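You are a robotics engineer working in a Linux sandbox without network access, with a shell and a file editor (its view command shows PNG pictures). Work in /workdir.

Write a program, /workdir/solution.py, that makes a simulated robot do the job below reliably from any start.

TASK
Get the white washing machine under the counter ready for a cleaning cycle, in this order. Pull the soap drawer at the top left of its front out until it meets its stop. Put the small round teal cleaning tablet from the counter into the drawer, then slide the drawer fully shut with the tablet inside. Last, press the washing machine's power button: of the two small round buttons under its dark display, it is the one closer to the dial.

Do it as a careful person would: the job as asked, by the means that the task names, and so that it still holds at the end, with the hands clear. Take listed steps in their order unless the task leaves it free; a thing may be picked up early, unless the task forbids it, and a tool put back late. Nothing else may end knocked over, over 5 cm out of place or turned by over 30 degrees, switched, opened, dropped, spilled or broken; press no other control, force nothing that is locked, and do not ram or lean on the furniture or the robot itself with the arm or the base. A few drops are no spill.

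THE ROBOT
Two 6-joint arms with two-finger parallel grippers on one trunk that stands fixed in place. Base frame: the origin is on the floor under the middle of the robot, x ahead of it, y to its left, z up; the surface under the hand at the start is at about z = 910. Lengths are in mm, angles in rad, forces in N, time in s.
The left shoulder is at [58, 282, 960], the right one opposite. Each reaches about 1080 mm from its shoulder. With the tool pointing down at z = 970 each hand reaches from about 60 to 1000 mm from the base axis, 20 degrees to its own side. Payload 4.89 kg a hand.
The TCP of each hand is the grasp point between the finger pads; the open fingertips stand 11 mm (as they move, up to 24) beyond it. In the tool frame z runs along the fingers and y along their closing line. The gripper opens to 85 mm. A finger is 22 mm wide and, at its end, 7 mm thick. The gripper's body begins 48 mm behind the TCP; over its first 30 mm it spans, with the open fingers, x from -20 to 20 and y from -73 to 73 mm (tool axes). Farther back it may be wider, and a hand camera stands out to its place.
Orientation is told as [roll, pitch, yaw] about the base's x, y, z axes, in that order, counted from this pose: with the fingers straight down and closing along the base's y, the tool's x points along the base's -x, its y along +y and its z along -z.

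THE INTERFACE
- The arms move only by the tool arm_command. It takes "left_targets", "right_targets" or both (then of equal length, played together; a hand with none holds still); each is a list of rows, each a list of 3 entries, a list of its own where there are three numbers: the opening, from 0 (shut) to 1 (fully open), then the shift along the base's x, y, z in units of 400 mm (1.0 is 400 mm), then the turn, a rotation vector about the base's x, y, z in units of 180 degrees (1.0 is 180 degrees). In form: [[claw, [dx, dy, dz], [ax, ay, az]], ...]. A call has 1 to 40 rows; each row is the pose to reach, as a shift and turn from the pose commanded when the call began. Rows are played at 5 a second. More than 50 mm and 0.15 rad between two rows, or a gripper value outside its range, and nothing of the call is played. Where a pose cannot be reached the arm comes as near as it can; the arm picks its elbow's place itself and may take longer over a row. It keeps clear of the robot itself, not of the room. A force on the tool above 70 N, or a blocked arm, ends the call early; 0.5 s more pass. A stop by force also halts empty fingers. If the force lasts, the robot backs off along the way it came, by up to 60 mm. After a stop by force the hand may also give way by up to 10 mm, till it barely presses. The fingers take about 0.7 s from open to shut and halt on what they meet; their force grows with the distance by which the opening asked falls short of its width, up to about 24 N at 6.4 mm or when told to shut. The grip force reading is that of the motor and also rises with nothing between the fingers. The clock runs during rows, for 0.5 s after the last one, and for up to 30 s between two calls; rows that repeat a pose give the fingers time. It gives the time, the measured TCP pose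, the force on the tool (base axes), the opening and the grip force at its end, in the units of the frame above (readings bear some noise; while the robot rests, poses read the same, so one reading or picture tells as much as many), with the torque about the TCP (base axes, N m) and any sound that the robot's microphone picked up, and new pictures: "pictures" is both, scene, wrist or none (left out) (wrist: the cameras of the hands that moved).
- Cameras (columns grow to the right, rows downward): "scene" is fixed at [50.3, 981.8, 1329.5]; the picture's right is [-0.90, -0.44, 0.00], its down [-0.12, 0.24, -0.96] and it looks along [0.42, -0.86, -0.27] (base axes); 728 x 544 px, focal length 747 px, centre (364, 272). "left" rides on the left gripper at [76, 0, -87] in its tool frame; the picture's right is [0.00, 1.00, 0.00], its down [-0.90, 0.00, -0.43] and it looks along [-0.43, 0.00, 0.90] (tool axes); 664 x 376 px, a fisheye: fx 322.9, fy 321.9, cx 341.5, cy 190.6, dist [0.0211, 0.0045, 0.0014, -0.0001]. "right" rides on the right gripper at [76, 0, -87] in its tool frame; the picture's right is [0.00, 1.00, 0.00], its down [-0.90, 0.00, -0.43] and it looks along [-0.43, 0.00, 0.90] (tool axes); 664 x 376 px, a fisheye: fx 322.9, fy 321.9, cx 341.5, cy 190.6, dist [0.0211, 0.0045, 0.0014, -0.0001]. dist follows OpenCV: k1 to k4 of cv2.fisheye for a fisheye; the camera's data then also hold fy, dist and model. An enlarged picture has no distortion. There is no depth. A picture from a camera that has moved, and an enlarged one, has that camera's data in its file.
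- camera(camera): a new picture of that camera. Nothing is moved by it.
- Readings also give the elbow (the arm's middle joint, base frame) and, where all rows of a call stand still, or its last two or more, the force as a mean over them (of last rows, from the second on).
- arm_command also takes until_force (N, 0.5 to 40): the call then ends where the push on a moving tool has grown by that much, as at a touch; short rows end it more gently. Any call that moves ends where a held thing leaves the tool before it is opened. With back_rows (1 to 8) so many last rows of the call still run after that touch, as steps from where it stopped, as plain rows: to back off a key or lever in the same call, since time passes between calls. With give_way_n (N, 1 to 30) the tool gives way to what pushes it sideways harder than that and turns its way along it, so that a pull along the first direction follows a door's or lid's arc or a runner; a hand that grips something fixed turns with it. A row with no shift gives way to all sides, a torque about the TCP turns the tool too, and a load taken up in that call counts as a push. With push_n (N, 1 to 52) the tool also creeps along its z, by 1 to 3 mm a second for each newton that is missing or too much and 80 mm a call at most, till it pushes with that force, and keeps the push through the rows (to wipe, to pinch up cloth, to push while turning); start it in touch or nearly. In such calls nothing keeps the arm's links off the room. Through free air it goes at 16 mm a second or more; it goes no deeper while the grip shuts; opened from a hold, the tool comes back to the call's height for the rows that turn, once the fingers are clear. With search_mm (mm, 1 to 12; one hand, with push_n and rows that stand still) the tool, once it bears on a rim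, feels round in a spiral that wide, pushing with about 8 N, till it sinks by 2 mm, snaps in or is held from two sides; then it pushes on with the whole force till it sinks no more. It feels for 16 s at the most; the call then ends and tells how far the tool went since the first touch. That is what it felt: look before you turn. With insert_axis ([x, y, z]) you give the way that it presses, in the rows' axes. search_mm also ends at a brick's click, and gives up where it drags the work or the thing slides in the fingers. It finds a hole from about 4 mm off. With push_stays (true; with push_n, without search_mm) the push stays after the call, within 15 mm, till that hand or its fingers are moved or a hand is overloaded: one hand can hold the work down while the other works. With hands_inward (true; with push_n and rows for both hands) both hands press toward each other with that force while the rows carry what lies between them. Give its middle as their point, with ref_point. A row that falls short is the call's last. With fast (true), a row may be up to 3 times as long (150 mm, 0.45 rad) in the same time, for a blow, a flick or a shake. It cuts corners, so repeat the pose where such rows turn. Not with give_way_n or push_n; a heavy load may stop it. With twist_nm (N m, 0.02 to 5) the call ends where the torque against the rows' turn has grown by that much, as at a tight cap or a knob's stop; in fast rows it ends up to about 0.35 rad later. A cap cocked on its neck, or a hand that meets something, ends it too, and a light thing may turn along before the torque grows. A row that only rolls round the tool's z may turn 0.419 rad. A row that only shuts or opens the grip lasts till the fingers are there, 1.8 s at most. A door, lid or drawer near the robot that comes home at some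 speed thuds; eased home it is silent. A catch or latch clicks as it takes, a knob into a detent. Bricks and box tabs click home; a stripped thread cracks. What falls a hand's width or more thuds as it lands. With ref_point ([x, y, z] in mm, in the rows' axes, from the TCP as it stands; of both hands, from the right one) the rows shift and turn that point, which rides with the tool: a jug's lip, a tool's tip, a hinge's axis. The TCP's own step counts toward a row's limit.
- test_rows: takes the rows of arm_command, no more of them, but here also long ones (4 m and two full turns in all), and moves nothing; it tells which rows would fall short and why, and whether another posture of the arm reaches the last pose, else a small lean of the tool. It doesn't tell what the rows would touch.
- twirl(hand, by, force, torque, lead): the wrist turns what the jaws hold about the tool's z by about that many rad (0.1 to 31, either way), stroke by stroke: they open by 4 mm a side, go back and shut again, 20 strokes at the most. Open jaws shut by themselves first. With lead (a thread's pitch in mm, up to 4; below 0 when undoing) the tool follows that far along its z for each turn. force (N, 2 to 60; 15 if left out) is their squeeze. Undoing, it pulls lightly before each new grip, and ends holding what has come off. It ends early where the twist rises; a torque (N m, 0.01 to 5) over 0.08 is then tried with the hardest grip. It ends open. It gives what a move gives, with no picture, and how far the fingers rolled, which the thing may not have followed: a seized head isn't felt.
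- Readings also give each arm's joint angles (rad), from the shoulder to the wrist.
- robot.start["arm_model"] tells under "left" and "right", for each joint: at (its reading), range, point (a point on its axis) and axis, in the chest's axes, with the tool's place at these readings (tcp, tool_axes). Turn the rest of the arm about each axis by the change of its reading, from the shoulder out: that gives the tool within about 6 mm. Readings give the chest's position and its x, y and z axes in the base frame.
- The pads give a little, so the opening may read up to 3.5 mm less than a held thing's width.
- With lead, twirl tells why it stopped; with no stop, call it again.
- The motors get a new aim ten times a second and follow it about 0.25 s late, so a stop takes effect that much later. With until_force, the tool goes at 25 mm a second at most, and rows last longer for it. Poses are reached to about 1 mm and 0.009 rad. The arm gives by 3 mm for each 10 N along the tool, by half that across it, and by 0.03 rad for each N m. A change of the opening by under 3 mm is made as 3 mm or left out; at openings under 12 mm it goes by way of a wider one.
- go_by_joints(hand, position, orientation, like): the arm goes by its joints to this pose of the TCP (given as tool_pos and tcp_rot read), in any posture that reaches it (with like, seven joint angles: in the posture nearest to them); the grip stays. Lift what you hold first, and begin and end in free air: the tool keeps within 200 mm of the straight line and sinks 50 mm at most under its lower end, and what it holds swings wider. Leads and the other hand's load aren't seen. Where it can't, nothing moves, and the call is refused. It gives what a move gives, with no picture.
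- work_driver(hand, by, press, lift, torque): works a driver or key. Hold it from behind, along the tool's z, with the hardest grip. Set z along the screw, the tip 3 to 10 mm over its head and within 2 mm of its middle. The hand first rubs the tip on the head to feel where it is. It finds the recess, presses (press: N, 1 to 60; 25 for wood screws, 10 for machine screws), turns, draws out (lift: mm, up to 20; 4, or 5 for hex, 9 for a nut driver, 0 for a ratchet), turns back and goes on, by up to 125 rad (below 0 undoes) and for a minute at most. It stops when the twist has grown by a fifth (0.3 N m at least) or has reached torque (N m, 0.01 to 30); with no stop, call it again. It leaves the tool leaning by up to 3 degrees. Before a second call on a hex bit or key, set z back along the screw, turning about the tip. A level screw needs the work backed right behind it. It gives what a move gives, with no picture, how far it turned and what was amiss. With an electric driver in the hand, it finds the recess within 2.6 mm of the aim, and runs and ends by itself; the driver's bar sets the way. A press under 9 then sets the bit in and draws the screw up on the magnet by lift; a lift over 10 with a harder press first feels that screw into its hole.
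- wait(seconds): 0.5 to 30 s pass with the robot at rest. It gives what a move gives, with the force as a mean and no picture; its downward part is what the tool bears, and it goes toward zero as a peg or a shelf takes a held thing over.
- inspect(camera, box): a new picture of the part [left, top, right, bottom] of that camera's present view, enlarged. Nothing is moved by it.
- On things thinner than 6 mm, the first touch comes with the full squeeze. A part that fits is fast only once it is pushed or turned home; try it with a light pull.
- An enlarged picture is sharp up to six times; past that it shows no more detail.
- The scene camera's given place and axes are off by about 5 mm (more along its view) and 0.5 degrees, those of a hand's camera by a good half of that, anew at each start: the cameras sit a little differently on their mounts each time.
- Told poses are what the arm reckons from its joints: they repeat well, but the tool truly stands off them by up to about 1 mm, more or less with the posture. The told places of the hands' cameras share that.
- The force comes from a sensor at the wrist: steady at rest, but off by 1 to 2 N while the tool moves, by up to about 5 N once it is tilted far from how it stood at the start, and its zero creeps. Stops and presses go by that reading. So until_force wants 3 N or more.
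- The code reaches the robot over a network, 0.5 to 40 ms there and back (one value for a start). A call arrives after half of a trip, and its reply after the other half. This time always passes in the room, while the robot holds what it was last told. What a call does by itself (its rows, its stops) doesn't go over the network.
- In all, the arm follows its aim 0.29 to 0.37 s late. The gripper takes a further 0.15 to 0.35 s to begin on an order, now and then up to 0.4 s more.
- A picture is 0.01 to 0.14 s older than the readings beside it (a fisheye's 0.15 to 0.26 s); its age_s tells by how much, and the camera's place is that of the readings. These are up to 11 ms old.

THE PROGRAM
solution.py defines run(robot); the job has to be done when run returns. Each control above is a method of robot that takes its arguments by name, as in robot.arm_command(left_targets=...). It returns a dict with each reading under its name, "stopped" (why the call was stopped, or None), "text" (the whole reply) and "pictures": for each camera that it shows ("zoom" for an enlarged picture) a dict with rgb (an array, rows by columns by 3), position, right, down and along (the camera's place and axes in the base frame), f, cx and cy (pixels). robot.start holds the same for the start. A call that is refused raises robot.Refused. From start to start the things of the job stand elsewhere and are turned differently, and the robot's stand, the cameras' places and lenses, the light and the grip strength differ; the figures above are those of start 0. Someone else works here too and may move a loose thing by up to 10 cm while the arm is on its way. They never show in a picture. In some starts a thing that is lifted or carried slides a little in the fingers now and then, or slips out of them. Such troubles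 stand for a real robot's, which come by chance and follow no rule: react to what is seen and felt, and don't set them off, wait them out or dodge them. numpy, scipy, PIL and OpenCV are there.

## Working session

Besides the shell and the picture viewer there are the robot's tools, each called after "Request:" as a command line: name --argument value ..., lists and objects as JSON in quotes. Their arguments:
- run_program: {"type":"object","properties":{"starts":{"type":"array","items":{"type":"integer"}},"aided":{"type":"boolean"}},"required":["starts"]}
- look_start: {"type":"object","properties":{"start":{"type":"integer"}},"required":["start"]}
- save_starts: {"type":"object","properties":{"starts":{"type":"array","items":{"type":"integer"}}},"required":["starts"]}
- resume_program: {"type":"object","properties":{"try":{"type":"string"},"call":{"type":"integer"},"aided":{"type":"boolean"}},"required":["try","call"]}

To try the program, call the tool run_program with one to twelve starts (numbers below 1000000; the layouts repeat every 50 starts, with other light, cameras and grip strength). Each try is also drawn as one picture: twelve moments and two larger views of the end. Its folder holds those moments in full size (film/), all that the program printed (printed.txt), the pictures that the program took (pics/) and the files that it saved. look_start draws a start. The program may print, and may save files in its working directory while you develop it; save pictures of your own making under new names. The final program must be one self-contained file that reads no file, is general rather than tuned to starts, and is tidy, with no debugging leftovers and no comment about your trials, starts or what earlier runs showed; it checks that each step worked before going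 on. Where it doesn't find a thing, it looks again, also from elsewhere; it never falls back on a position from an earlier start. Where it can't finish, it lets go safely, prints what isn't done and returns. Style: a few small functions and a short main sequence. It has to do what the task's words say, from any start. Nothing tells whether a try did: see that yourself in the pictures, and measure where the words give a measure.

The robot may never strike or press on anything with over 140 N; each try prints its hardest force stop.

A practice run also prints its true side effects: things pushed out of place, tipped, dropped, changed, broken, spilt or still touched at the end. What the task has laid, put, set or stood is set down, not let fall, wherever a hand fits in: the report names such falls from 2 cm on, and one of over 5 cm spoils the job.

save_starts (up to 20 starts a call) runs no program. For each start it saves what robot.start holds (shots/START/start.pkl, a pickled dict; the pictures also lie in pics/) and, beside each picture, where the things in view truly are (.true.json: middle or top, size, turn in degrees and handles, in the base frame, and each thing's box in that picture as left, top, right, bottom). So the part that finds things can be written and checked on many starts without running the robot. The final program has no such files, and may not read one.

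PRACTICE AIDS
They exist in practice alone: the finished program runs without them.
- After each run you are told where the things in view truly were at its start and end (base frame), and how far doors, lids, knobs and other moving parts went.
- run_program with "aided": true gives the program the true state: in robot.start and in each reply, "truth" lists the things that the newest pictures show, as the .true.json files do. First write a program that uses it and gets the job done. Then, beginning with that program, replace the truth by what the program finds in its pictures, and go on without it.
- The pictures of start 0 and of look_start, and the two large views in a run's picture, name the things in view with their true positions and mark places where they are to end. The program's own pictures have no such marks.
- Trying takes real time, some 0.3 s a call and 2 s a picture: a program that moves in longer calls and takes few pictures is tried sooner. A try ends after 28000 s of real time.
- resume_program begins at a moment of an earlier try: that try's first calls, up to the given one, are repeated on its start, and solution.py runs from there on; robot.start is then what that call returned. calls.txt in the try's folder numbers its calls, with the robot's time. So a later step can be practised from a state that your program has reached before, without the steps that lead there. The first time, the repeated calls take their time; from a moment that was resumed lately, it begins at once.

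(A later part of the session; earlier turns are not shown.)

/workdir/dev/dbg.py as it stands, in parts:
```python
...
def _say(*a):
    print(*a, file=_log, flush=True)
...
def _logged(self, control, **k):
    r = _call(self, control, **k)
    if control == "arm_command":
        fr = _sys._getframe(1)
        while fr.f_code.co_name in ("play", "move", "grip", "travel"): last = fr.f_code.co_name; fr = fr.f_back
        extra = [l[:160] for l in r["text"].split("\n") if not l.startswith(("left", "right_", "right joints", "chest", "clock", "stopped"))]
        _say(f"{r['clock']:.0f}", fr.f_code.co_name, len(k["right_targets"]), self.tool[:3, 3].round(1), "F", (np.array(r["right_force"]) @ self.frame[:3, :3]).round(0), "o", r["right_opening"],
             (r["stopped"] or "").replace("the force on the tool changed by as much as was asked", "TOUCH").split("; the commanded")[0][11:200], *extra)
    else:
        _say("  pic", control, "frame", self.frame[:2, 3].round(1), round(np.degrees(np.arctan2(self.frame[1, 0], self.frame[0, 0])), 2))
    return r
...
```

Request:
run_program --starts '[371,374,388,339,336,346]'

```text
start 371: the program crashed; ended at 3 s after 1 calls; force stops 0; side effects: none; picture: runs/021_start371/film.png
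truly, at the start (base frame, mm): washing machine soap drawer middle [978.0, -50.0, 770.0], slid to 0.0 (shut 0.0, open 200.0); cleaning tablet middle [827.0, -169.0, 913.0], turned -70.0 degrees; washing machine power button middle [681.0, -229.0, 760.0], slid to -0.0 (shut 0.0, open 2.0); duster middle [616.0, 104.0, 1317.0], its own corners [[532.0, 164.0, 1228.0], [663.0, 32.0, 1233.0], [700.0, 56.0, 1221.0], [560.0, 174.0, 1228.0]], 18% lying open; flannel middle [693.0, -369.0, 913.0], its own corners [[669.0, -180.0, 913.0], [509.0, -386.0, 913.0], [715.0, -550.0, 913.0], [874.0, -344.0, 913.0]], 100% lying open; washing machine start button middle [607.0, -303.0, 760.0], slid to -0.0 (shut 0.0, open 2.0); hand towel middle [648.0, 413.0, 1368.0], its own corners [[522.0, 520.0, 1238.0], [741.0, 306.0, 1215.0], [773.0, 304.0, 1243.0], [550.0, 524.0, 1219.0]], 11% lying open
truly, at the end (base frame, mm): washing machine soap drawer middle [978.0, -50.0, 770.0], slid to 0.0 (shut 0.0, open 200.0); cleaning tablet middle [827.0, -169.0, 913.0], turned -70.0 degrees; washing machine power button middle [681.0, -229.0, 760.0], slid to -0.0 (shut 0.0, open 2.0); flannel middle [693.0, -369.0, 913.0], its own corners [[669.0, -180.0, 913.0], [509.0, -386.0, 913.0], [715.0, -550.0, 913.0], [874.0, -344.0, 913.0]], 100% lying open; duster middle [616.0, 104.0, 1317.0], its own corners [[532.0, 164.0, 1228.0], [663.0, 32.0, 1233.0], [700.0, 56.0, 1221.0], [560.0, 174.0, 1228.0]], 18% lying open; washing machine start button middle [607.0, -303.0, 760.0], slid to -0.0 (shut 0.0, open 2.0)
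truly, parts that move: washing machine soap drawer slides from 0 (shut) to 200 (open) mm: 0 at the start, 0 to 0 on the way, 0 at the end; washing machine power button slides from 0 (shut) to 2 (open) mm: -0 at the start, -0 to -0 on the way, -0 at the end; washing machine start button slides from 0 (shut) to 2 (open) mm: -0 at the start, -0 to -0 on the way, -0 at the end
Traceback (most recent call last):
  File "solution.py", line 815, in run
    step(arm)
    ~~~~^^^^^
  File "solution.py", line 629, in find_washer
    make_room(arm)
    ~~~~~~~~~^^^^^
  File "solution.py", line 618, in make_room
    if arm.call("arm_command", left_targets=[[1, shift, [0, 0, 0]] for shift in shifts.tolist()])["stopped"]:
       ~~~~~~~~^^^^^^^^^^^^^^^^^^^^^^^^^^^^^^^^^^^^^^^^^^^^^^^^^^^^^^^^^^^^^^^^^^^^^^^^^^^^^^^^^^
  File "solution.py", line 847, in _logged
    _say(f"{r['clock']:.0f}", fr.f_code.co_name, len(k["right_targets"]), self.tool[:3, 3].round(1), "F", (np.array(r["right_force"]) @ self.frame[:3, :3]).round(0), "o", r["right_opening"],
                                                     ~^^^^^^^^^^^^^^^^^
KeyError: 'right_targets'

start 374: the program crashed; ended at 3 s after 1 calls; force stops 0; side effects: none; picture: runs/021_start374/film.png
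truly, at the start (base frame, mm): washing machine soap drawer middle [942.0, -86.0, 770.0], slid to 0.0 (shut 0.0, open 200.0); cleaning tablet middle [856.0, -438.0, 913.0], turned 68.0 degrees; washing machine power button middle [646.0, -264.0, 760.0], slid to -0.0 (shut 0.0, open 2.0); baby bib middle [375.0, 274.0, 1356.0], its own corners [[314.0, 314.0, 1318.0], [411.0, 221.0, 1310.0], [446.0, 231.0, 1343.0], [334.0, 339.0, 1333.0]], 26% lying open; duster middle [581.0, 68.0, 1317.0], its own corners [[497.0, 129.0, 1228.0], [627.0, -3.0, 1233.0], [664.0, 21.0, 1221.0], [524.0, 139.0, 1228.0]], 18% lying open; flannel middle [658.0, -405.0, 913.0], its own corners [[633.0, -216.0, 913.0], [474.0, -421.0, 913.0], [679.0, -585.0, 913.0], [839.0, -379.0, 913.0]], 100% lying open; hand towel middle [613.0, 377.0, 1368.0], its own corners [[486.0, 485.0, 1238.0], [705.0, 270.0, 1215.0], [738.0, 268.0, 1243.0], [514.0, 489.0, 1219.0]], 11% lying open; towel warmer door middle [450.0, -762.0, 1109.0], turned to 0.0 degrees (shut 0.0, open 110.0); wool sock middle [331.0, -648.0, 913.0], its own corners [[243.0, -655.0, 913.0], [317.0, -774.0, 913.0], [438.0, -568.0, 913.0], [389.0, -515.0, 913.0]], 100% lying open; washing machine start button middle [572.0, -338.0, 760.0], slid to -0.0 (shut 0.0, open 2.0); tumble dryer water tank middle [464.0, -523.0, 768.0], slid to 0.0 (shut 0.0, open 200.0)
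truly, at the end (base frame, mm): washing machine soap drawer middle [942.0, -86.0, 770.0], slid to 0.0 (shut 0.0, open 200.0); cleaning tablet middle [856.0, -438.0, 913.0], turned 68.0 degrees; washing machine power button middle [646.0, -264.0, 760.0], slid to -0.0 (shut 0.0, open 2.0); baby bib middle [375.0, 274.0, 1356.0], its own corners [[314.0, 314.0, 1318.0], [411.0, 221.0, 1310.0], [446.0, 231.0, 1343.0], [334.0, 339.0, 1333.0]], 26% lying open; flannel middle [658.0, -405.0, 913.0], its own corners [[633.0, -216.0, 913.0], [474.0, -421.0, 913.0], [679.0, -585.0, 913.0], [839.0, -379.0, 913.0]], 100% lying open; duster middle [581.0, 68.0, 1317.0], its own corners [[497.0, 129.0, 1228.0], [627.0, -3.0, 1233.0], [664.0, 21.0, 1221.0], [524.0, 139.0, 1228.0]], 18% lying open; towel warmer door middle [450.0, -762.0, 1109.0], turned to 0.0 degrees (shut 0.0, open 110.0); wool sock middle [331.0, -648.0, 913.0], its own corners [[243.0, -655.0, 913.0], [317.0, -774.0, 913.0], [438.0, -568.0, 913.0], [389.0, -515.0, 913.0]], 100% lying open; washing machine start button middle [572.0, -338.0, 760.0], slid to -0.0 (shut 0.0, open 2.0); tumble dryer water tank middle [464.0, -523.0, 768.0], slid to 0.0 (shut 0.0, open 200.0); hand towel middle [613.0, 377.0, 1368.0], its own corners [[486.0, 485.0, 1238.0], [705.0, 270.0, 1215.0], [738.0, 268.0, 1243.0], [514.0, 489.0, 1219.0]], 11% lying open
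truly, parts that move: washing machine soap drawer slides from 0 (shut) to 200 (open) mm: 0 at the start, 0 to 0 on the way, 0 at the end; washing machine power button slides from 0 (shut) to 2 (open) mm: -0 at the start, -0 to -0 on the way, -0 at the end; towel warmer door turns from 0 (shut) to 110 (open) degrees: 0 at the start, 0 to 0 on the way, 0 at the end; washing machine start button slides from 0 (shut) to 2 (open) mm: -0 at the start, -0 to -0 on the way, -0 at the end; tumble dryer water tank slides from 0 (shut) to 200 (open) mm: 0 at the start, 0 to 0 on the way, 0 at the end
Traceback (most recent call last):
  File "solution.py", line 815, in run
    step(arm)
    ~~~~^^^^^
  File "solution.py", line 629, in find_washer
    make_room(arm)
    ~~~~~~~~~^^^^^
  File "solution.py", line 618, in make_room
    if arm.call("arm_command", left_targets=[[1, shift, [0, 0, 0]] for shift in shifts.tolist()])["stopped"]:
       ~~~~~~~~^^^^^^^^^^^^^^^^^^^^^^^^^^^^^^^^^^^^^^^^^^^^^^^^^^^^^^^^^^^^^^^^^^^^^^^^^^^^^^^^^^
  File "solution.py", line 847, in _logged
    _say(f"{r['clock']:.0f}", fr.f_code.co_name, len(k["right_targets"]), self.tool[:3, 3].round(1), "F", (np.array(r["right_force"]) @ self.frame[:3, :3]).round(0), "o", r["right_opening"],
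                                                     ~^^^^^^^^^^^^^^^^^
KeyError: 'right_targets'

start 388: the program crashed; ended at 3 s after 1 calls; force stops 0; side effects: none; picture: runs/021_start388/film.png
truly, at the start (base frame, mm): washing machine soap drawer middle [1013.0, -86.0, 770.0], slid to 0.0 (shut 0.0, open 200.0); cleaning tablet middle [1091.0, -273.0, 913.0], turned 75.0 degrees; washing machine power button middle [717.0, -264.0, 760.0], slid to -0.0 (shut 0.0, open 2.0); baby bib middle [446.0, 274.0, 1356.0], its own corners [[385.0, 314.0, 1318.0], [482.0, 221.0, 1310.0], [516.0, 231.0, 1343.0], [405.0, 339.0, 1333.0]], 25% lying open; duster middle [651.0, 68.0, 1317.0], its own corners [[568.0, 129.0, 1228.0], [698.0, -3.0, 1233.0], [735.0, 21.0, 1221.0], [595.0, 139.0, 1228.0]], 18% lying open; hand towel middle [683.0, 377.0, 1368.0], its own corners [[557.0, 485.0, 1238.0], [776.0, 270.0, 1215.0], [808.0, 268.0, 1243.0], [585.0, 489.0, 1219.0]], 11% lying open; wool sock middle [420.0, 468.0, 1393.0], its own corners [[366.0, 505.0, 1379.0], [466.0, 416.0, 1323.0], [456.0, 456.0, 1364.0], [406.0, 507.0, 1354.0]], 24% lying open; flannel middle [729.0, -405.0, 913.0], its own corners [[704.0, -216.0, 913.0], [544.0, -421.0, 913.0], [750.0, -585.0, 913.0], [910.0, -379.0, 913.0]], 100% lying open
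truly, at the end (base frame, mm): washing machine soap drawer middle [1013.0, -86.0, 770.0], slid to 0.0 (shut 0.0, open 200.0); cleaning tablet middle [1091.0, -273.0, 913.0], turned 75.0 degrees; washing machine power button middle [717.0, -264.0, 760.0], slid to -0.0 (shut 0.0, open 2.0); baby bib middle [446.0, 274.0, 1356.0], its own corners [[385.0, 314.0, 1318.0], [482.0, 221.0, 1310.0], [516.0, 231.0, 1343.0], [405.0, 339.0, 1333.0]], 26% lying open; wool sock middle [420.0, 468.0, 1393.0], its own corners [[366.0, 505.0, 1379.0], [466.0, 416.0, 1323.0], [456.0, 456.0, 1364.0], [406.0, 507.0, 1354.0]], 24% lying open; duster middle [651.0, 68.0, 1317.0], its own corners [[568.0, 129.0, 1228.0], [698.0, -3.0, 1233.0], [735.0, 21.0, 1221.0], [595.0, 139.0, 1228.0]], 18% lying open; flannel middle [729.0, -405.0, 913.0], its own corners [[704.0, -216.0, 913.0], [544.0, -421.0, 913.0], [750.0, -585.0, 913.0], [910.0, -379.0, 913.0]], 100% lying open; hand towel middle [683.0, 377.0, 1368.0], its own corners [[557.0, 485.0, 1238.0], [776.0, 270.0, 1215.0], [808.0, 268.0, 1243.0], [585.0, 489.0, 1219.0]], 11% lying open
truly, parts that move: washing machine soap drawer slides from 0 (shut) to 200 (open) mm: 0 at the start, 0 to 0 on the way, 0 at the end; washing machine power button slides from 0 (shut) to 2 (open) mm: -0 at the start, -0 to -0 on the way, -0 at the end
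Traceback (most recent call last):
  File "solution.py", line 815, in run
    step(arm)
    ~~~~^^^^^
  File "solution.py", line 629, in find_washer
    make_room(arm)
    ~~~~~~~~~^^^^^
  File "solution.py", line 618, in make_room
    if arm.call("arm_command", left_targets=[[1, shift, [0, 0, 0]] for shift in shifts.tolist()])["stopped"]:
       ~~~~~~~~^^^^^^^^^^^^^^^^^^^^^^^^^^^^^^^^^^^^^^^^^^^^^^^^^^^^^^^^^^^^^^^^^^^^^^^^^^^^^^^^^^
  File "solution.py", line 847, in _logged
    _say(f"{r['clock']:.0f}", fr.f_code.co_name, len(k["right_targets"]), self.tool[:3, 3].round(1), "F", (np.array(r["right_force"]) @ self.frame[:3, :3]).round(0), "o", r["right_opening"],
                                                     ~^^^^^^^^^^^^^^^^^
KeyError: 'right_targets'

start 339: the program crashed; ended at 3 s after 1 calls; force stops 0; side effects: none; picture: runs/021_start339/film.png
truly, at the start (base frame, mm): washing machine soap drawer middle [978.0, -50.0, 770.0], slid to 0.0 (shut 0.0, open 200.0); cleaning tablet middle [899.0, -168.0, 913.0], turned 136.0 degrees; washing machine power button middle [681.0, -229.0, 760.0], slid to -0.0 (shut 0.0, open 2.0); baby bib middle [410.0, 309.0, 1356.0], its own corners [[350.0, 349.0, 1318.0], [447.0, 256.0, 1310.0], [481.0, 266.0, 1343.0], [370.0, 375.0, 1333.0]], 25% lying open; duster middle [616.0, 104.0, 1317.0], its own corners [[532.0, 164.0, 1228.0], [663.0, 32.0, 1233.0], [700.0, 56.0, 1221.0], [560.0, 174.0, 1228.0]], 18% lying open; flannel middle [693.0, -369.0, 913.0], its own corners [[669.0, -180.0, 913.0], [509.0, -386.0, 913.0], [715.0, -550.0, 913.0], [874.0, -344.0, 913.0]], 100% lying open; hand towel middle [648.0, 413.0, 1368.0], its own corners [[522.0, 520.0, 1238.0], [741.0, 306.0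, 1215.0], [773.0, 304.0, 1243.0], [550.0, 524.0, 1219.0]], 11% lying open
truly, at the end (base frame, mm): washing machine soap drawer middle [978.0, -50.0, 770.0], slid to 0.0 (shut 0.0, open 200.0); cleaning tablet middle [899.0, -168.0, 913.0], turned 136.0 degrees; washing machine power button middle [681.0, -229.0, 760.0], slid to -0.0 (shut 0.0, open 2.0); baby bib middle [410.0, 309.0, 1356.0], its own corners [[350.0, 349.0, 1318.0], [447.0, 256.0, 1310.0], [481.0, 266.0, 1343.0], [370.0, 375.0, 1333.0]], 25% lying open; flannel middle [693.0, -369.0, 913.0], its own corners [[669.0, -180.0, 913.0], [509.0, -386.0, 913.0], [715.0, -550.0, 913.0], [874.0, -344.0, 913.0]], 100% lying open; duster middle [616.0, 104.0, 1317.0], its own corners [[532.0, 164.0, 1228.0], [663.0, 32.0, 1233.0], [700.0, 56.0, 1221.0], [560.0, 174.0, 1228.0]], 18% lying open
truly, parts that move: washing machine soap drawer slides from 0 (shut) to 200 (open) mm: 0 at the start, 0 to 0 on the way, 0 at the end; washing machine power button slides from 0 (shut) to 2 (open) mm: -0 at the start, -0 to -0 on the way, -0 at the end
Traceback (most recent call last):
  File "solution.py", line 815, in run
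    step(arm)
    ~~~~^^^^^
  File "solution.py", line 629, in find_washer
    make_room(arm)
    ~~~~~~~~~^^^^^
  File "solution.py", line 618, in make_room
    if arm.call("arm_command", left_targets=[[1, shift, [0, 0, 0]] for shift in shifts.tolist()])["stopped"]:
       ~~~~~~~~^^^^^^^^^^^^^^^^^^^^^^^^^^^^^^^^^^^^^^^^^^^^^^^^^^^^^^^^^^^^^^^^^^^^^^^^^^^^^^^^^^
  File "solution.py", line 847, in _logged
    _say(f"{r['clock']:.0f}", fr.f_code.co_name, len(k["right_targets"]), self.tool[:3, 3].round(1), "F", (np.array(r["right_force"]) @ self.frame[:3, :3]).round(0), "o", r["right_opening"],
                                                     ~^^^^^^^^^^^^^^^^^
KeyError: 'right_targets'

start 336: the program crashed; ended at 3 s after 1 calls; force stops 0; side effects: none; picture: runs/021_start336/film.png
truly, at the start (base frame, mm): washing machine soap drawer middle [907.0, -121.0, 770.0], slid to 0.0 (shut 0.0, open 200.0); cleaning tablet middle [989.0, -151.0, 913.0], turned -59.0 degrees; washing machine power button middle [611.0, -299.0, 760.0], slid to -0.0 (shut 0.0, open 2.0); duster middle [545.0, 33.0, 1317.0], its own corners [[462.0, 93.0, 1228.0], [592.0, -39.0, 1233.0], [629.0, -15.0, 1221.0], [489.0, 103.0, 1228.0]], 18% lying open; baby bib middle [339.0, 239.0, 1356.0], its own corners [[279.0, 278.0, 1318.0], [376.0, 185.0, 1310.0], [410.0, 195.0, 1343.0], [299.0, 304.0, 1333.0]], 25% lying open; flannel middle [623.0, -440.0, 913.0], its own corners [[598.0, -251.0, 913.0], [438.0, -457.0, 913.0], [644.0, -620.0, 913.0], [804.0, -415.0, 913.0]], 100% lying open; hand towel middle [577.0, 342.0, 1368.0], its own corners [[451.0, 450.0, 1238.0], [670.0, 235.0, 1215.0], [702.0, 233.0, 1243.0], [479.0, 454.0, 1219.0]], 11% lying open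; wool sock middle [314.0, 432.0, 1393.0], its own corners [[259.0, 470.0, 1379.0], [360.0, 381.0, 1323.0], [350.0, 421.0, 1364.0], [300.0, 472.0, 1354.0]], 24% lying open; washing machine start button middle [537.0, -374.0, 760.0], slid to -0.0 (shut 0.0, open 2.0); washing machine program dial middle [715.0, -184.0, 776.0], turned to 0.0 degrees (shut 0.0, open 315.0)
truly, at the end (base frame, mm): washing machine soap drawer middle [907.0, -121.0, 770.0], slid to 0.0 (shut 0.0, open 200.0); cleaning tablet middle [989.0, -151.0, 913.0], turned -59.0 degrees; washing machine power button middle [611.0, -299.0, 760.0], slid to -0.0 (shut 0.0, open 2.0); baby bib middle [339.0, 239.0, 1356.0], its own corners [[279.0, 278.0, 1318.0], [376.0, 185.0, 1310.0], [410.0, 195.0, 1343.0], [299.0, 304.0, 1333.0]], 25% lying open; flannel middle [623.0, -440.0, 913.0], its own corners [[598.0, -251.0, 913.0], [438.0, -457.0, 913.0], [644.0, -620.0, 913.0], [804.0, -415.0, 913.0]], 100% lying open; wool sock middle [314.0, 432.0, 1393.0], its own corners [[259.0, 470.0, 1379.0], [360.0, 381.0, 1323.0], [350.0, 421.0, 1364.0], [300.0, 472.0, 1354.0]], 24% lying open; duster middle [545.0, 33.0, 1317.0], its own corners [[462.0, 93.0, 1228.0], [592.0, -39.0, 1233.0], [629.0, -15.0, 1221.0], [489.0, 103.0, 1228.0]], 18% lying open; hand towel middle [577.0, 342.0, 1368.0], its own corners [[451.0, 450.0, 1238.0], [670.0, 235.0, 1215.0], [702.0, 233.0, 1243.0], [479.0, 454.0, 1219.0]], 11% lying open; washing machine start button middle [537.0, -374.0, 760.0], slid to -0.0 (shut 0.0, open 2.0); washing machine program dial middle [715.0, -184.0, 776.0], turned to 0.0 degrees (shut 0.0, open 315.0)
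truly, parts that move: washing machine soap drawer slides from 0 (shut) to 200 (open) mm: 0 at the start, 0 to 0 on the way, 0 at the end; washing machine power button slides from 0 (shut) to 2 (open) mm: -0 at the start, -0 to -0 on the way, -0 at the end; washing machine start button slides from 0 (shut) to 2 (open) mm: -0 at the start, -0 to -0 on the way, -0 at the end; washing machine program dial turns from 0 (shut) to 315 (open) degrees: 0 at the start, 0 to 0 on the way, 0 at the end
Traceback (most recent call last):
  File "solution.py", line 815, in run
    step(arm)
    ~~~~^^^^^
  File "solution.py", line 629, in find_washer
    make_room(arm)
    ~~~~~~~~~^^^^^
  File "solution.py", line 618, in make_room
    if arm.call("arm_command", left_targets=[[1, shift, [0, 0, 0]] for shift in shifts.tolist()])["stopped"]:
       ~~~~~~~~^^^^^^^^^^^^^^^^^^^^^^^^^^^^^^^^^^^^^^^^^^^^^^^^^^^^^^^^^^^^^^^^^^^^^^^^^^^^^^^^^^
  File "solution.py", line 847, in _logged
    _say(f"{r['clock']:.0f}", fr.f_code.co_name, len(k["right_targets"]), self.tool[:3, 3].round(1), "F", (np.array(r["right_force"]) @ self.frame[:3, :3]).round(0), "o", r["right_opening"],
                                                     ~^^^^^^^^^^^^^^^^^
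KeyError: 'right_targets'

start 346: the program crashed; ended at 3 s after 1 calls; force stops 0; side effects: none; picture: runs/021_start346/film.png
truly, at the start (base frame, mm): washing machine soap drawer middle [907.0, -121.0, 770.0], slid to 0.0 (shut 0.0, open 200.0); cleaning tablet middle [800.0, -317.0, 913.0], turned 155.0 degrees; washing machine power button middle [611.0, -300.0, 760.0], slid to -0.0 (shut 0.0, open 2.0); flannel middle [622.0, -440.0, 913.0], its own corners [[598.0, -251.0, 913.0], [438.0, -457.0, 913.0], [644.0, -621.0, 913.0], [803.0, -415.0, 913.0]], 100% lying open; radio volume knob middle [876.0, -624.0, 966.0], turned to 0.0 degrees (shut 0.0, open 270.0); dosing cup middle [833.0, -253.0, 940.0], turned -135.0 degrees; washing machine start button middle [536.0, -374.0, 760.0], slid to -0.0 (shut 0.0, open 2.0); radio middle [949.0, -624.0, 1006.0], turned -135.0 degrees; towel warmer door middle [415.0, -798.0, 1109.0], turned to 0.0 degrees (shut 0.0, open 110.0); tumble dryer water tank middle [429.0, -559.0, 768.0], slid to 0.0 (shut 0.0, open 200.0); baby bib middle [340.0, 239.0, 1356.0], its own corners [[279.0, 278.0, 1318.0], [376.0, 185.0, 1310.0], [410.0, 195.0, 1343.0], [299.0, 303.0, 1333.0]], 25% lying open; wool sock middle [296.0, -683.0, 913.0], its own corners [[208.0, -690.0, 913.0], [281.0, -809.0, 913.0], [403.0, -603.0, 913.0], [353.0, -551.0, 913.0]], 100% lying open; washing machine program dial middle [715.0, -184.0, 776.0], turned to 0.0 degrees (shut 0.0, open 315.0)
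truly, at the end (base frame, mm): washing machine soap drawer middle [907.0, -121.0, 770.0], slid to 0.0 (shut 0.0, open 200.0); cleaning tablet middle [800.0, -317.0, 913.0], turned 155.0 degrees; washing machine power button middle [611.0, -300.0, 760.0], slid to -0.0 (shut 0.0, open 2.0); flannel middle [622.0, -440.0, 913.0], its own corners [[598.0, -251.0, 913.0], [438.0, -457.0, 913.0], [644.0, -621.0, 913.0], [803.0, -415.0, 913.0]], 100% lying open; radio volume knob middle [876.0, -624.0, 966.0], turned to 0.0 degrees (shut 0.0, open 270.0); dosing cup middle [833.0, -253.0, 940.0], turned -135.0 degrees; washing machine start button middle [536.0, -374.0, 760.0], slid to -0.0 (shut 0.0, open 2.0); radio middle [949.0, -624.0, 1006.0], turned -135.0 degrees; towel warmer door middle [415.0, -798.0, 1109.0], turned to 0.0 degrees (shut 0.0, open 110.0); tumble dryer water tank middle [429.0, -559.0, 768.0], slid to 0.0 (shut 0.0, open 200.0); baby bib middle [340.0, 239.0, 1356.0], its own corners [[279.0, 278.0, 1318.0], [376.0, 185.0, 1310.0], [410.0, 195.0, 1343.0], [299.0, 303.0, 1333.0]], 25% lying open; wool sock middle [296.0, -683.0, 913.0], its own corners [[208.0, -690.0, 913.0], [281.0, -809.0, 913.0], [403.0, -603.0, 913.0], [353.0, -551.0, 913.0]], 100% lying open; washing machine program dial middle [715.0, -184.0, 776.0], turned to 0.0 degrees (shut 0.0, open 315.0)
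truly, parts that move: washing machine soap drawer slides from 0 (shut) to 200 (open) mm: 0 at the start, 0 to 0 on the way, 0 at the end; washing machine power button slides from 0 (shut) to 2 (open) mm: -0 at the start, -0 to -0 on the way, -0 at the end; radio volume knob turns from 0 (shut) to 270 (open) degrees: 0 at the start, 0 to 0 on the way, 0 at the end; washing machine start button slides from 0 (shut) to 2 (open) mm: -0 at the start, -0 to -0 on the way, -0 at the end; towel warmer door turns from 0 (shut) to 110 (open) degrees: 0 at the start, 0 to 0 on the way, 0 at the end; tumble dryer water tank slides from 0 (shut) to 200 (open) mm: 0 at the start, 0 to 0 on the way, 0 at the end; washing machine program dial turns from 0 (shut) to 315 (open) degrees: 0 at the start, 0 to 0 on the way, 0 at the end
Traceback (most recent call last):
  File "solution.py", line 815, in run
    step(arm)
    ~~~~^^^^^
  File "solution.py", line 629, in find_washer
    make_room(arm)
    ~~~~~~~~~^^^^^
  File "solution.py", line 618, in make_room
    if arm.call("arm_command", left_targets=[[1, shift, [0, 0, 0]] for shift in shifts.tolist()])["stopped"]:
       ~~~~~~~~^^^^^^^^^^^^^^^^^^^^^^^^^^^^^^^^^^^^^^^^^^^^^^^^^^^^^^^^^^^^^^^^^^^^^^^^^^^^^^^^^^
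  File "solution.py", line 847, in _logged
    _say(f"{r['clock']:.0f}", fr.f_code.co_name, len(k["right_targets"]), self.tool[:3, 3].round(1), "F", (np.array(r["right_force"]) @ self.frame[:3, :3]).round(0), "o", r["right_opening"],
                                                     ~^^^^^^^^^^^^^^^^^
KeyError: 'right_targets'
```

```bash
cd /workdir/dev && python3 - <<'E'
s=open('dbg.py').read()
s=s.replace('''    if control == "arm_command":
''','''    if "left_targets" in k:
        _say("  left", r["left_tool_pos"], r["stopped"], [l[:160] for l in r["text"].split("\\n") if "reach" in l or "press" in l])
    elif control == "arm_command":
''')
s=s.replace('"o", r["right_opening"],','"o", r["right_opening"], *([f"g{r[\'right_grasp_force\']}"] if fr.f_code.co_name == "take_handle" and self.opening == 0 else []),')
open('dbg.py','w').write(s)
E
cat main.py dbg.py > ../solution.py; python3 -c "import ast;ast.parse(open('/workdir/solution.py').read())" && tail -20 dbg.py | cut -c1-220
```

```text
        if name == "see_tablet" and r is not None: s = r.round(1)
        _say(" ", name, s, f"{_time.process_time() - t:.1f}s")
        return r
    globals()[name] = g
for _n in ("see_display", "see_tablet", "see_power_button", "display_lit", "plan_grasp", "plan_slide", "plan_carry", "pick_tablet", "lay_tablet"): _wrap(_n)
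_call = Arm.call
def _logged(self, control, **k):
    r = _call(self, control, **k)
    if "left_targets" in k:
        _say("  left", r["left_tool_pos"], r["stopped"], [l[:160] for l in r["text"].split("\n") if "reach" in l or "press" in l])
    elif control == "arm_command":
        fr = _sys._getframe(1)
        while fr.f_code.co_name in ("play", "move", "grip", "travel"): last = fr.f_code.co_name; fr = fr.f_back
        extra = [l[:160] for l in r["text"].split("\n") if not l.startswith(("left", "right_", "right joints", "chest", "clock", "stopped"))]
        _say(f"{r['clock']:.0f}", fr.f_code.co_name, len(k["right_targets"]), self.tool[:3, 3].round(1), "F", (np.array(r["right_force"]) @ self.frame[:3, :3]).round(0), "o", r["right_opening"], *([f"g{r['right_grasp_for
             (r["stopped"] or "").replace("the force on the tool changed by as much as was asked", "TOUCH").split("; the commanded")[0][11:200], *extra)
    else:
        _say("  pic", control, "frame", self.frame[:2, 3].round(1), round(np.degrees(np.arctan2(self.frame[1, 0], self.frame[0, 0])), 2))
    return r
Arm.call = _logged
```

Request:
run_program --starts '[374]'

```text
start 374: the program ran to its end; ended at 115 s after 51 calls; force stops 0; side effects: none; picture: runs/022_start374/film.png
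truly, at the start (base frame, mm): washing machine soap drawer middle [942.0, -86.0, 770.0], slid to 0.0 (shut 0.0, open 200.0); cleaning tablet middle [856.0, -438.0, 913.0], turned 68.0 degrees; washing machine power button middle [646.0, -264.0, 760.0], slid to -0.0 (shut 0.0, open 2.0); baby bib middle [375.0, 274.0, 1356.0], its own corners [[314.0, 314.0, 1318.0], [411.0, 221.0, 1310.0], [446.0, 231.0, 1343.0], [334.0, 339.0, 1333.0]], 26% lying open; duster middle [581.0, 68.0, 1317.0], its own corners [[497.0, 129.0, 1228.0], [627.0, -3.0, 1233.0], [664.0, 21.0, 1221.0], [524.0, 139.0, 1228.0]], 18% lying open; flannel middle [658.0, -405.0, 913.0], its own corners [[633.0, -216.0, 913.0], [474.0, -421.0, 913.0], [679.0, -585.0, 913.0], [839.0, -379.0, 913.0]], 100% lying open; hand towel middle [613.0, 377.0, 1368.0], its own corners [[486.0, 485.0, 1238.0], [705.0, 270.0, 1215.0], [738.0, 268.0, 1243.0], [514.0, 489.0, 1219.0]], 11% lying open; towel warmer door middle [450.0, -762.0, 1109.0], turned to 0.0 degrees (shut 0.0, open 110.0); wool sock middle [331.0, -648.0, 913.0], its own corners [[243.0, -655.0, 913.0], [317.0, -774.0, 913.0], [438.0, -568.0, 913.0], [389.0, -515.0, 913.0]], 100% lying open; washing machine start button middle [572.0, -338.0, 760.0], slid to -0.0 (shut 0.0, open 2.0); tumble dryer water tank middle [464.0, -523.0, 768.0], slid to 0.0 (shut 0.0, open 200.0)
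truly, at the end (base frame, mm): washing machine soap drawer middle [942.0, -86.0, 770.0], slid to -0.0 (shut 0.0, open 200.0); washing machine power button middle [646.0, -264.0, 760.0], slid to -0.0 (shut 0.0, open 2.0); baby bib middle [375.0, 274.0, 1356.0], its own corners [[314.0, 314.0, 1318.0], [411.0, 221.0, 1310.0], [446.0, 231.0, 1343.0], [334.0, 339.0, 1333.0]], 26% lying open; washing machine program dial middle [750.0, -149.0, 776.0], turned to 0.0 degrees (shut 0.0, open 315.0); washing machine start button middle [572.0, -338.0, 760.0], slid to -0.0 (shut 0.0, open 2.0); flannel middle [658.0, -405.0, 913.0], its own corners [[633.0, -216.0, 913.0], [474.0, -421.0, 913.0], [679.0, -585.0, 913.0], [839.0, -379.0, 913.0]], 100% lying open; duster middle [581.0, 68.0, 1317.0], its own corners [[497.0, 129.0, 1228.0], [627.0, -3.0, 1233.0], [664.0, 21.0, 1221.0], [524.0, 139.0, 1228.0]], 18% lying open; hand towel middle [613.0, 377.0, 1368.0], its own corners [[486.0, 485.0, 1238.0], [705.0, 270.0, 1215.0], [738.0, 268.0, 1243.0], [514.0, 489.0, 1219.0]], 11% lying open
truly, parts that move: washing machine soap drawer slides from 0 (shut) to 200 (open) mm: 0 at the start, 0 to 200 on the way, -0 at the end; washing machine power button slides from 0 (shut) to 2 (open) mm: -0 at the start, -0 to 1.6 on the way, -0 at the end; towel warmer door turns from 0 (shut) to 110 (open) degrees: 0 at the start, 0 to 0 on the way, 0 at the end; washing machine start button slides from 0 (shut) to 2 (open) mm: -0 at the start, -0 to -0 on the way, -0 at the end; tumble dryer water tank slides from 0 (shut) to 200 (open) mm: 0 at the start, 0 to 0 on the way, 0 at the end; washing machine program dial turns from 0 (shut) to 315 (open) degrees: 0 at the start, 0 to 0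 on the way, 0 at the end; washing machine door turns from 0 (shut) to 130 (open) degrees: 0 at the start, 0 to 0 on the way, 0 at the end; radio volume knob turns from 0 (shut) to 270 (open) degrees: 0 at the start, 0 to 0 on the way, 0 at the end
The tablet is in the shut drawer and the washing machine is switched on.
```

```bash
cd /workdir && cut -c1-170 runs/022_start374/log.txt | grep -v "  pic"
```

```text
  left [235.0, 184.2, 1245.2] None []
6 find_washer 14 [ 320.2 -239.9  920. ] F [ 1. -0.  0.] o 85.1 
  see_display (array([-0.8,  4.2]), np.float64(-0.78)) 0.0s
7 look_at_panel 2 [ 299.8 -215.   899.9] F [ 2. -1. -0.] o 85.1 
  see_display (array([-0.5, -3.2]), np.float64(0.43)) 0.0s
11 open_drawer 16 [ 42.1 -63.9 758.9] F [ 2. -0. -1.] o 45.1 
12 open_drawer 2 [ 42.2 -29.6 757.1] F [ 3. -0. -2.] o 45.1 
15 take_handle 16 [ 42.   -4.8 757.6] F [ 3. -2. -1.] o 45.1 row 12 (right hand): TOUCH
16 take_handle 1 [ 42.3  -8.3 757.6] F [ 2.  0. -1.] o 45.1 
17 take_handle 3 [ 42.1  -8.8 756.5] F [ 2. -1. -1.] o 26.0 g33.2 
19 open_drawer 7 [ 42.2 -38.8 756.4] F [ 3.  1. -2.] o 25.5 
27 open_drawer 39 [  42.5 -208.6  755.8] F [ 2.  1. -2.] o 24.9 row 37 (right hand): TOUCH
28 open_drawer 1 [  42.  -208.6  755.7] F [-1.  5. -1.] o 24.9 
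30 open_drawer 3 [  42.  -208.6  755.7] F [ 2. -0. -2.] o 45.1 
31 open_drawer 2 [  62.1 -255.1  755.9] F [ 2. -0. -2.] o 45.1 
38 hover 30 [ 188.2  234.9 1159. ] F [ 1.  1. -1.] o 85.1 
  see_tablet [318.2 289.  913.5] 0.1s
40 hover 5 [ 342.6  264.6 1100.6] F [ 0.  0. -0.] o 85.1 
  see_tablet [319.6 290.9 913.5] 0.0s
  plan_grasp (array([319.6, 290.9, 935.3]), array([ 0.,  0., -1.]), array([[-0.2 ,  0.78,  1.01,  1.79,  1.57,  1.99]]), array([0., 0.])) 0.3s
44 come_down 13 [ 319.5  291.3 1053.7] F [ 0. -0.  0.] o 38.5 
  see_tablet [318.9 293.9 913.5] 0.0s
49 come_down 9 [318.9 293.6 947.1] F [-0.  0.  0.] o 38.5 
52 come_down 14 [318.2 293.7 932.4] F [-0.  0.  1.] o 38.5 row 14 (right hand): TOUCH
53 pick_tablet 1 [319.6 293.7 934.6] F [-0. -0. -0.] o 38.5 
  see_tablet [318.7 293.7 913.5] 0.0s
55 pick_tablet 3 [319.6 293.7 934.9] F [ 0. -0.  0.] o 19.6 
58 pick_tablet 11 [ 318.9  291.5 1053.6] F [-0.  0. -0.] o 19.6 
  plan_carry [[80.0, 60.0], [76.0, 10.0]] 0.0s
61 lay_tablet 13 [  81.1   59.8 1029.8] F [ 0.  1. -1.] o 19.6 
62 lay_tablet 2 [  75.2   10.  1015.7] F [ 0.  1. -0.] o 19.6 
65 lay_tablet 12 [ -39.4 -110.8  851.4] F [ 0.  0. -0.] o 19.6 
73 lay_tablet 35 [-48.5 -81.  766.7] F [0. 1. 0.] o 19.6 row 35 (right hand): TOUCH
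74 lay_tablet 1 [-48.3 -80.9 767.8] F [-0.  1. -1.] o 19.6 
75 lay_tablet 3 [-48.3 -80.9 767.9] F [-0.  0. -0.] o 28.8 
84 lay_tablet 38 [ 16.3 -72.7 946.7] F [-0.  0. -1.] o 28.8 
85 lay_tablet 1 [ 15.7 -71.9 945.6] F [-0.  0. -0.] o 28.8 
  see_tablet [-56.3 -81.  743.5] 0.0s
  lay_tablet True 0.1s
89 shut_drawer 17 [  41.9 -248.9  757.9] F [ 2. -0. -1.] o 44.9 
90 shut_drawer 1 [  41.7 -218.4  758.1] F [ 2. -0. -1.] o 44.4 
100 shut_drawer 39 [ 42.3  -3.6 758.8] F [ 1. -3. -2.] o 44.9 row 39 (right hand): TOUCH heard: click
101 shut_drawer 2 [ 62.3 -57.1 758.3] F [ 2. -0. -1.] o 44.9 
105 look_at_panel 16 [ 300.5 -215.3  900. ] F [ 2. -0.  0.] o 84.7 
  see_power_button [341.5  20.  760.5] 0.0s
107 press_power 6 [339.9 -57.8 761.3] F [ 2. -1. -0.] o 0.0 
108 press_power 2 [340.5 -22.1 761.4] F [ 2. -1. -0.] o 0.0 
112 press_power 25 [340.   -4.3 761.9] F [ 2. -4. -1.] o 0.0 row 16 (right hand): TOUCH heard: click
113 press_power 2 [340.7 -57.1 760.9] F [ 2. -0.  0.] o 0.0 
115 look_at_panel 7 [ 300.2 -214.9  900.4] F [ 2. -0.  0.] o 85.1 
  display_lit True 0.0s
```

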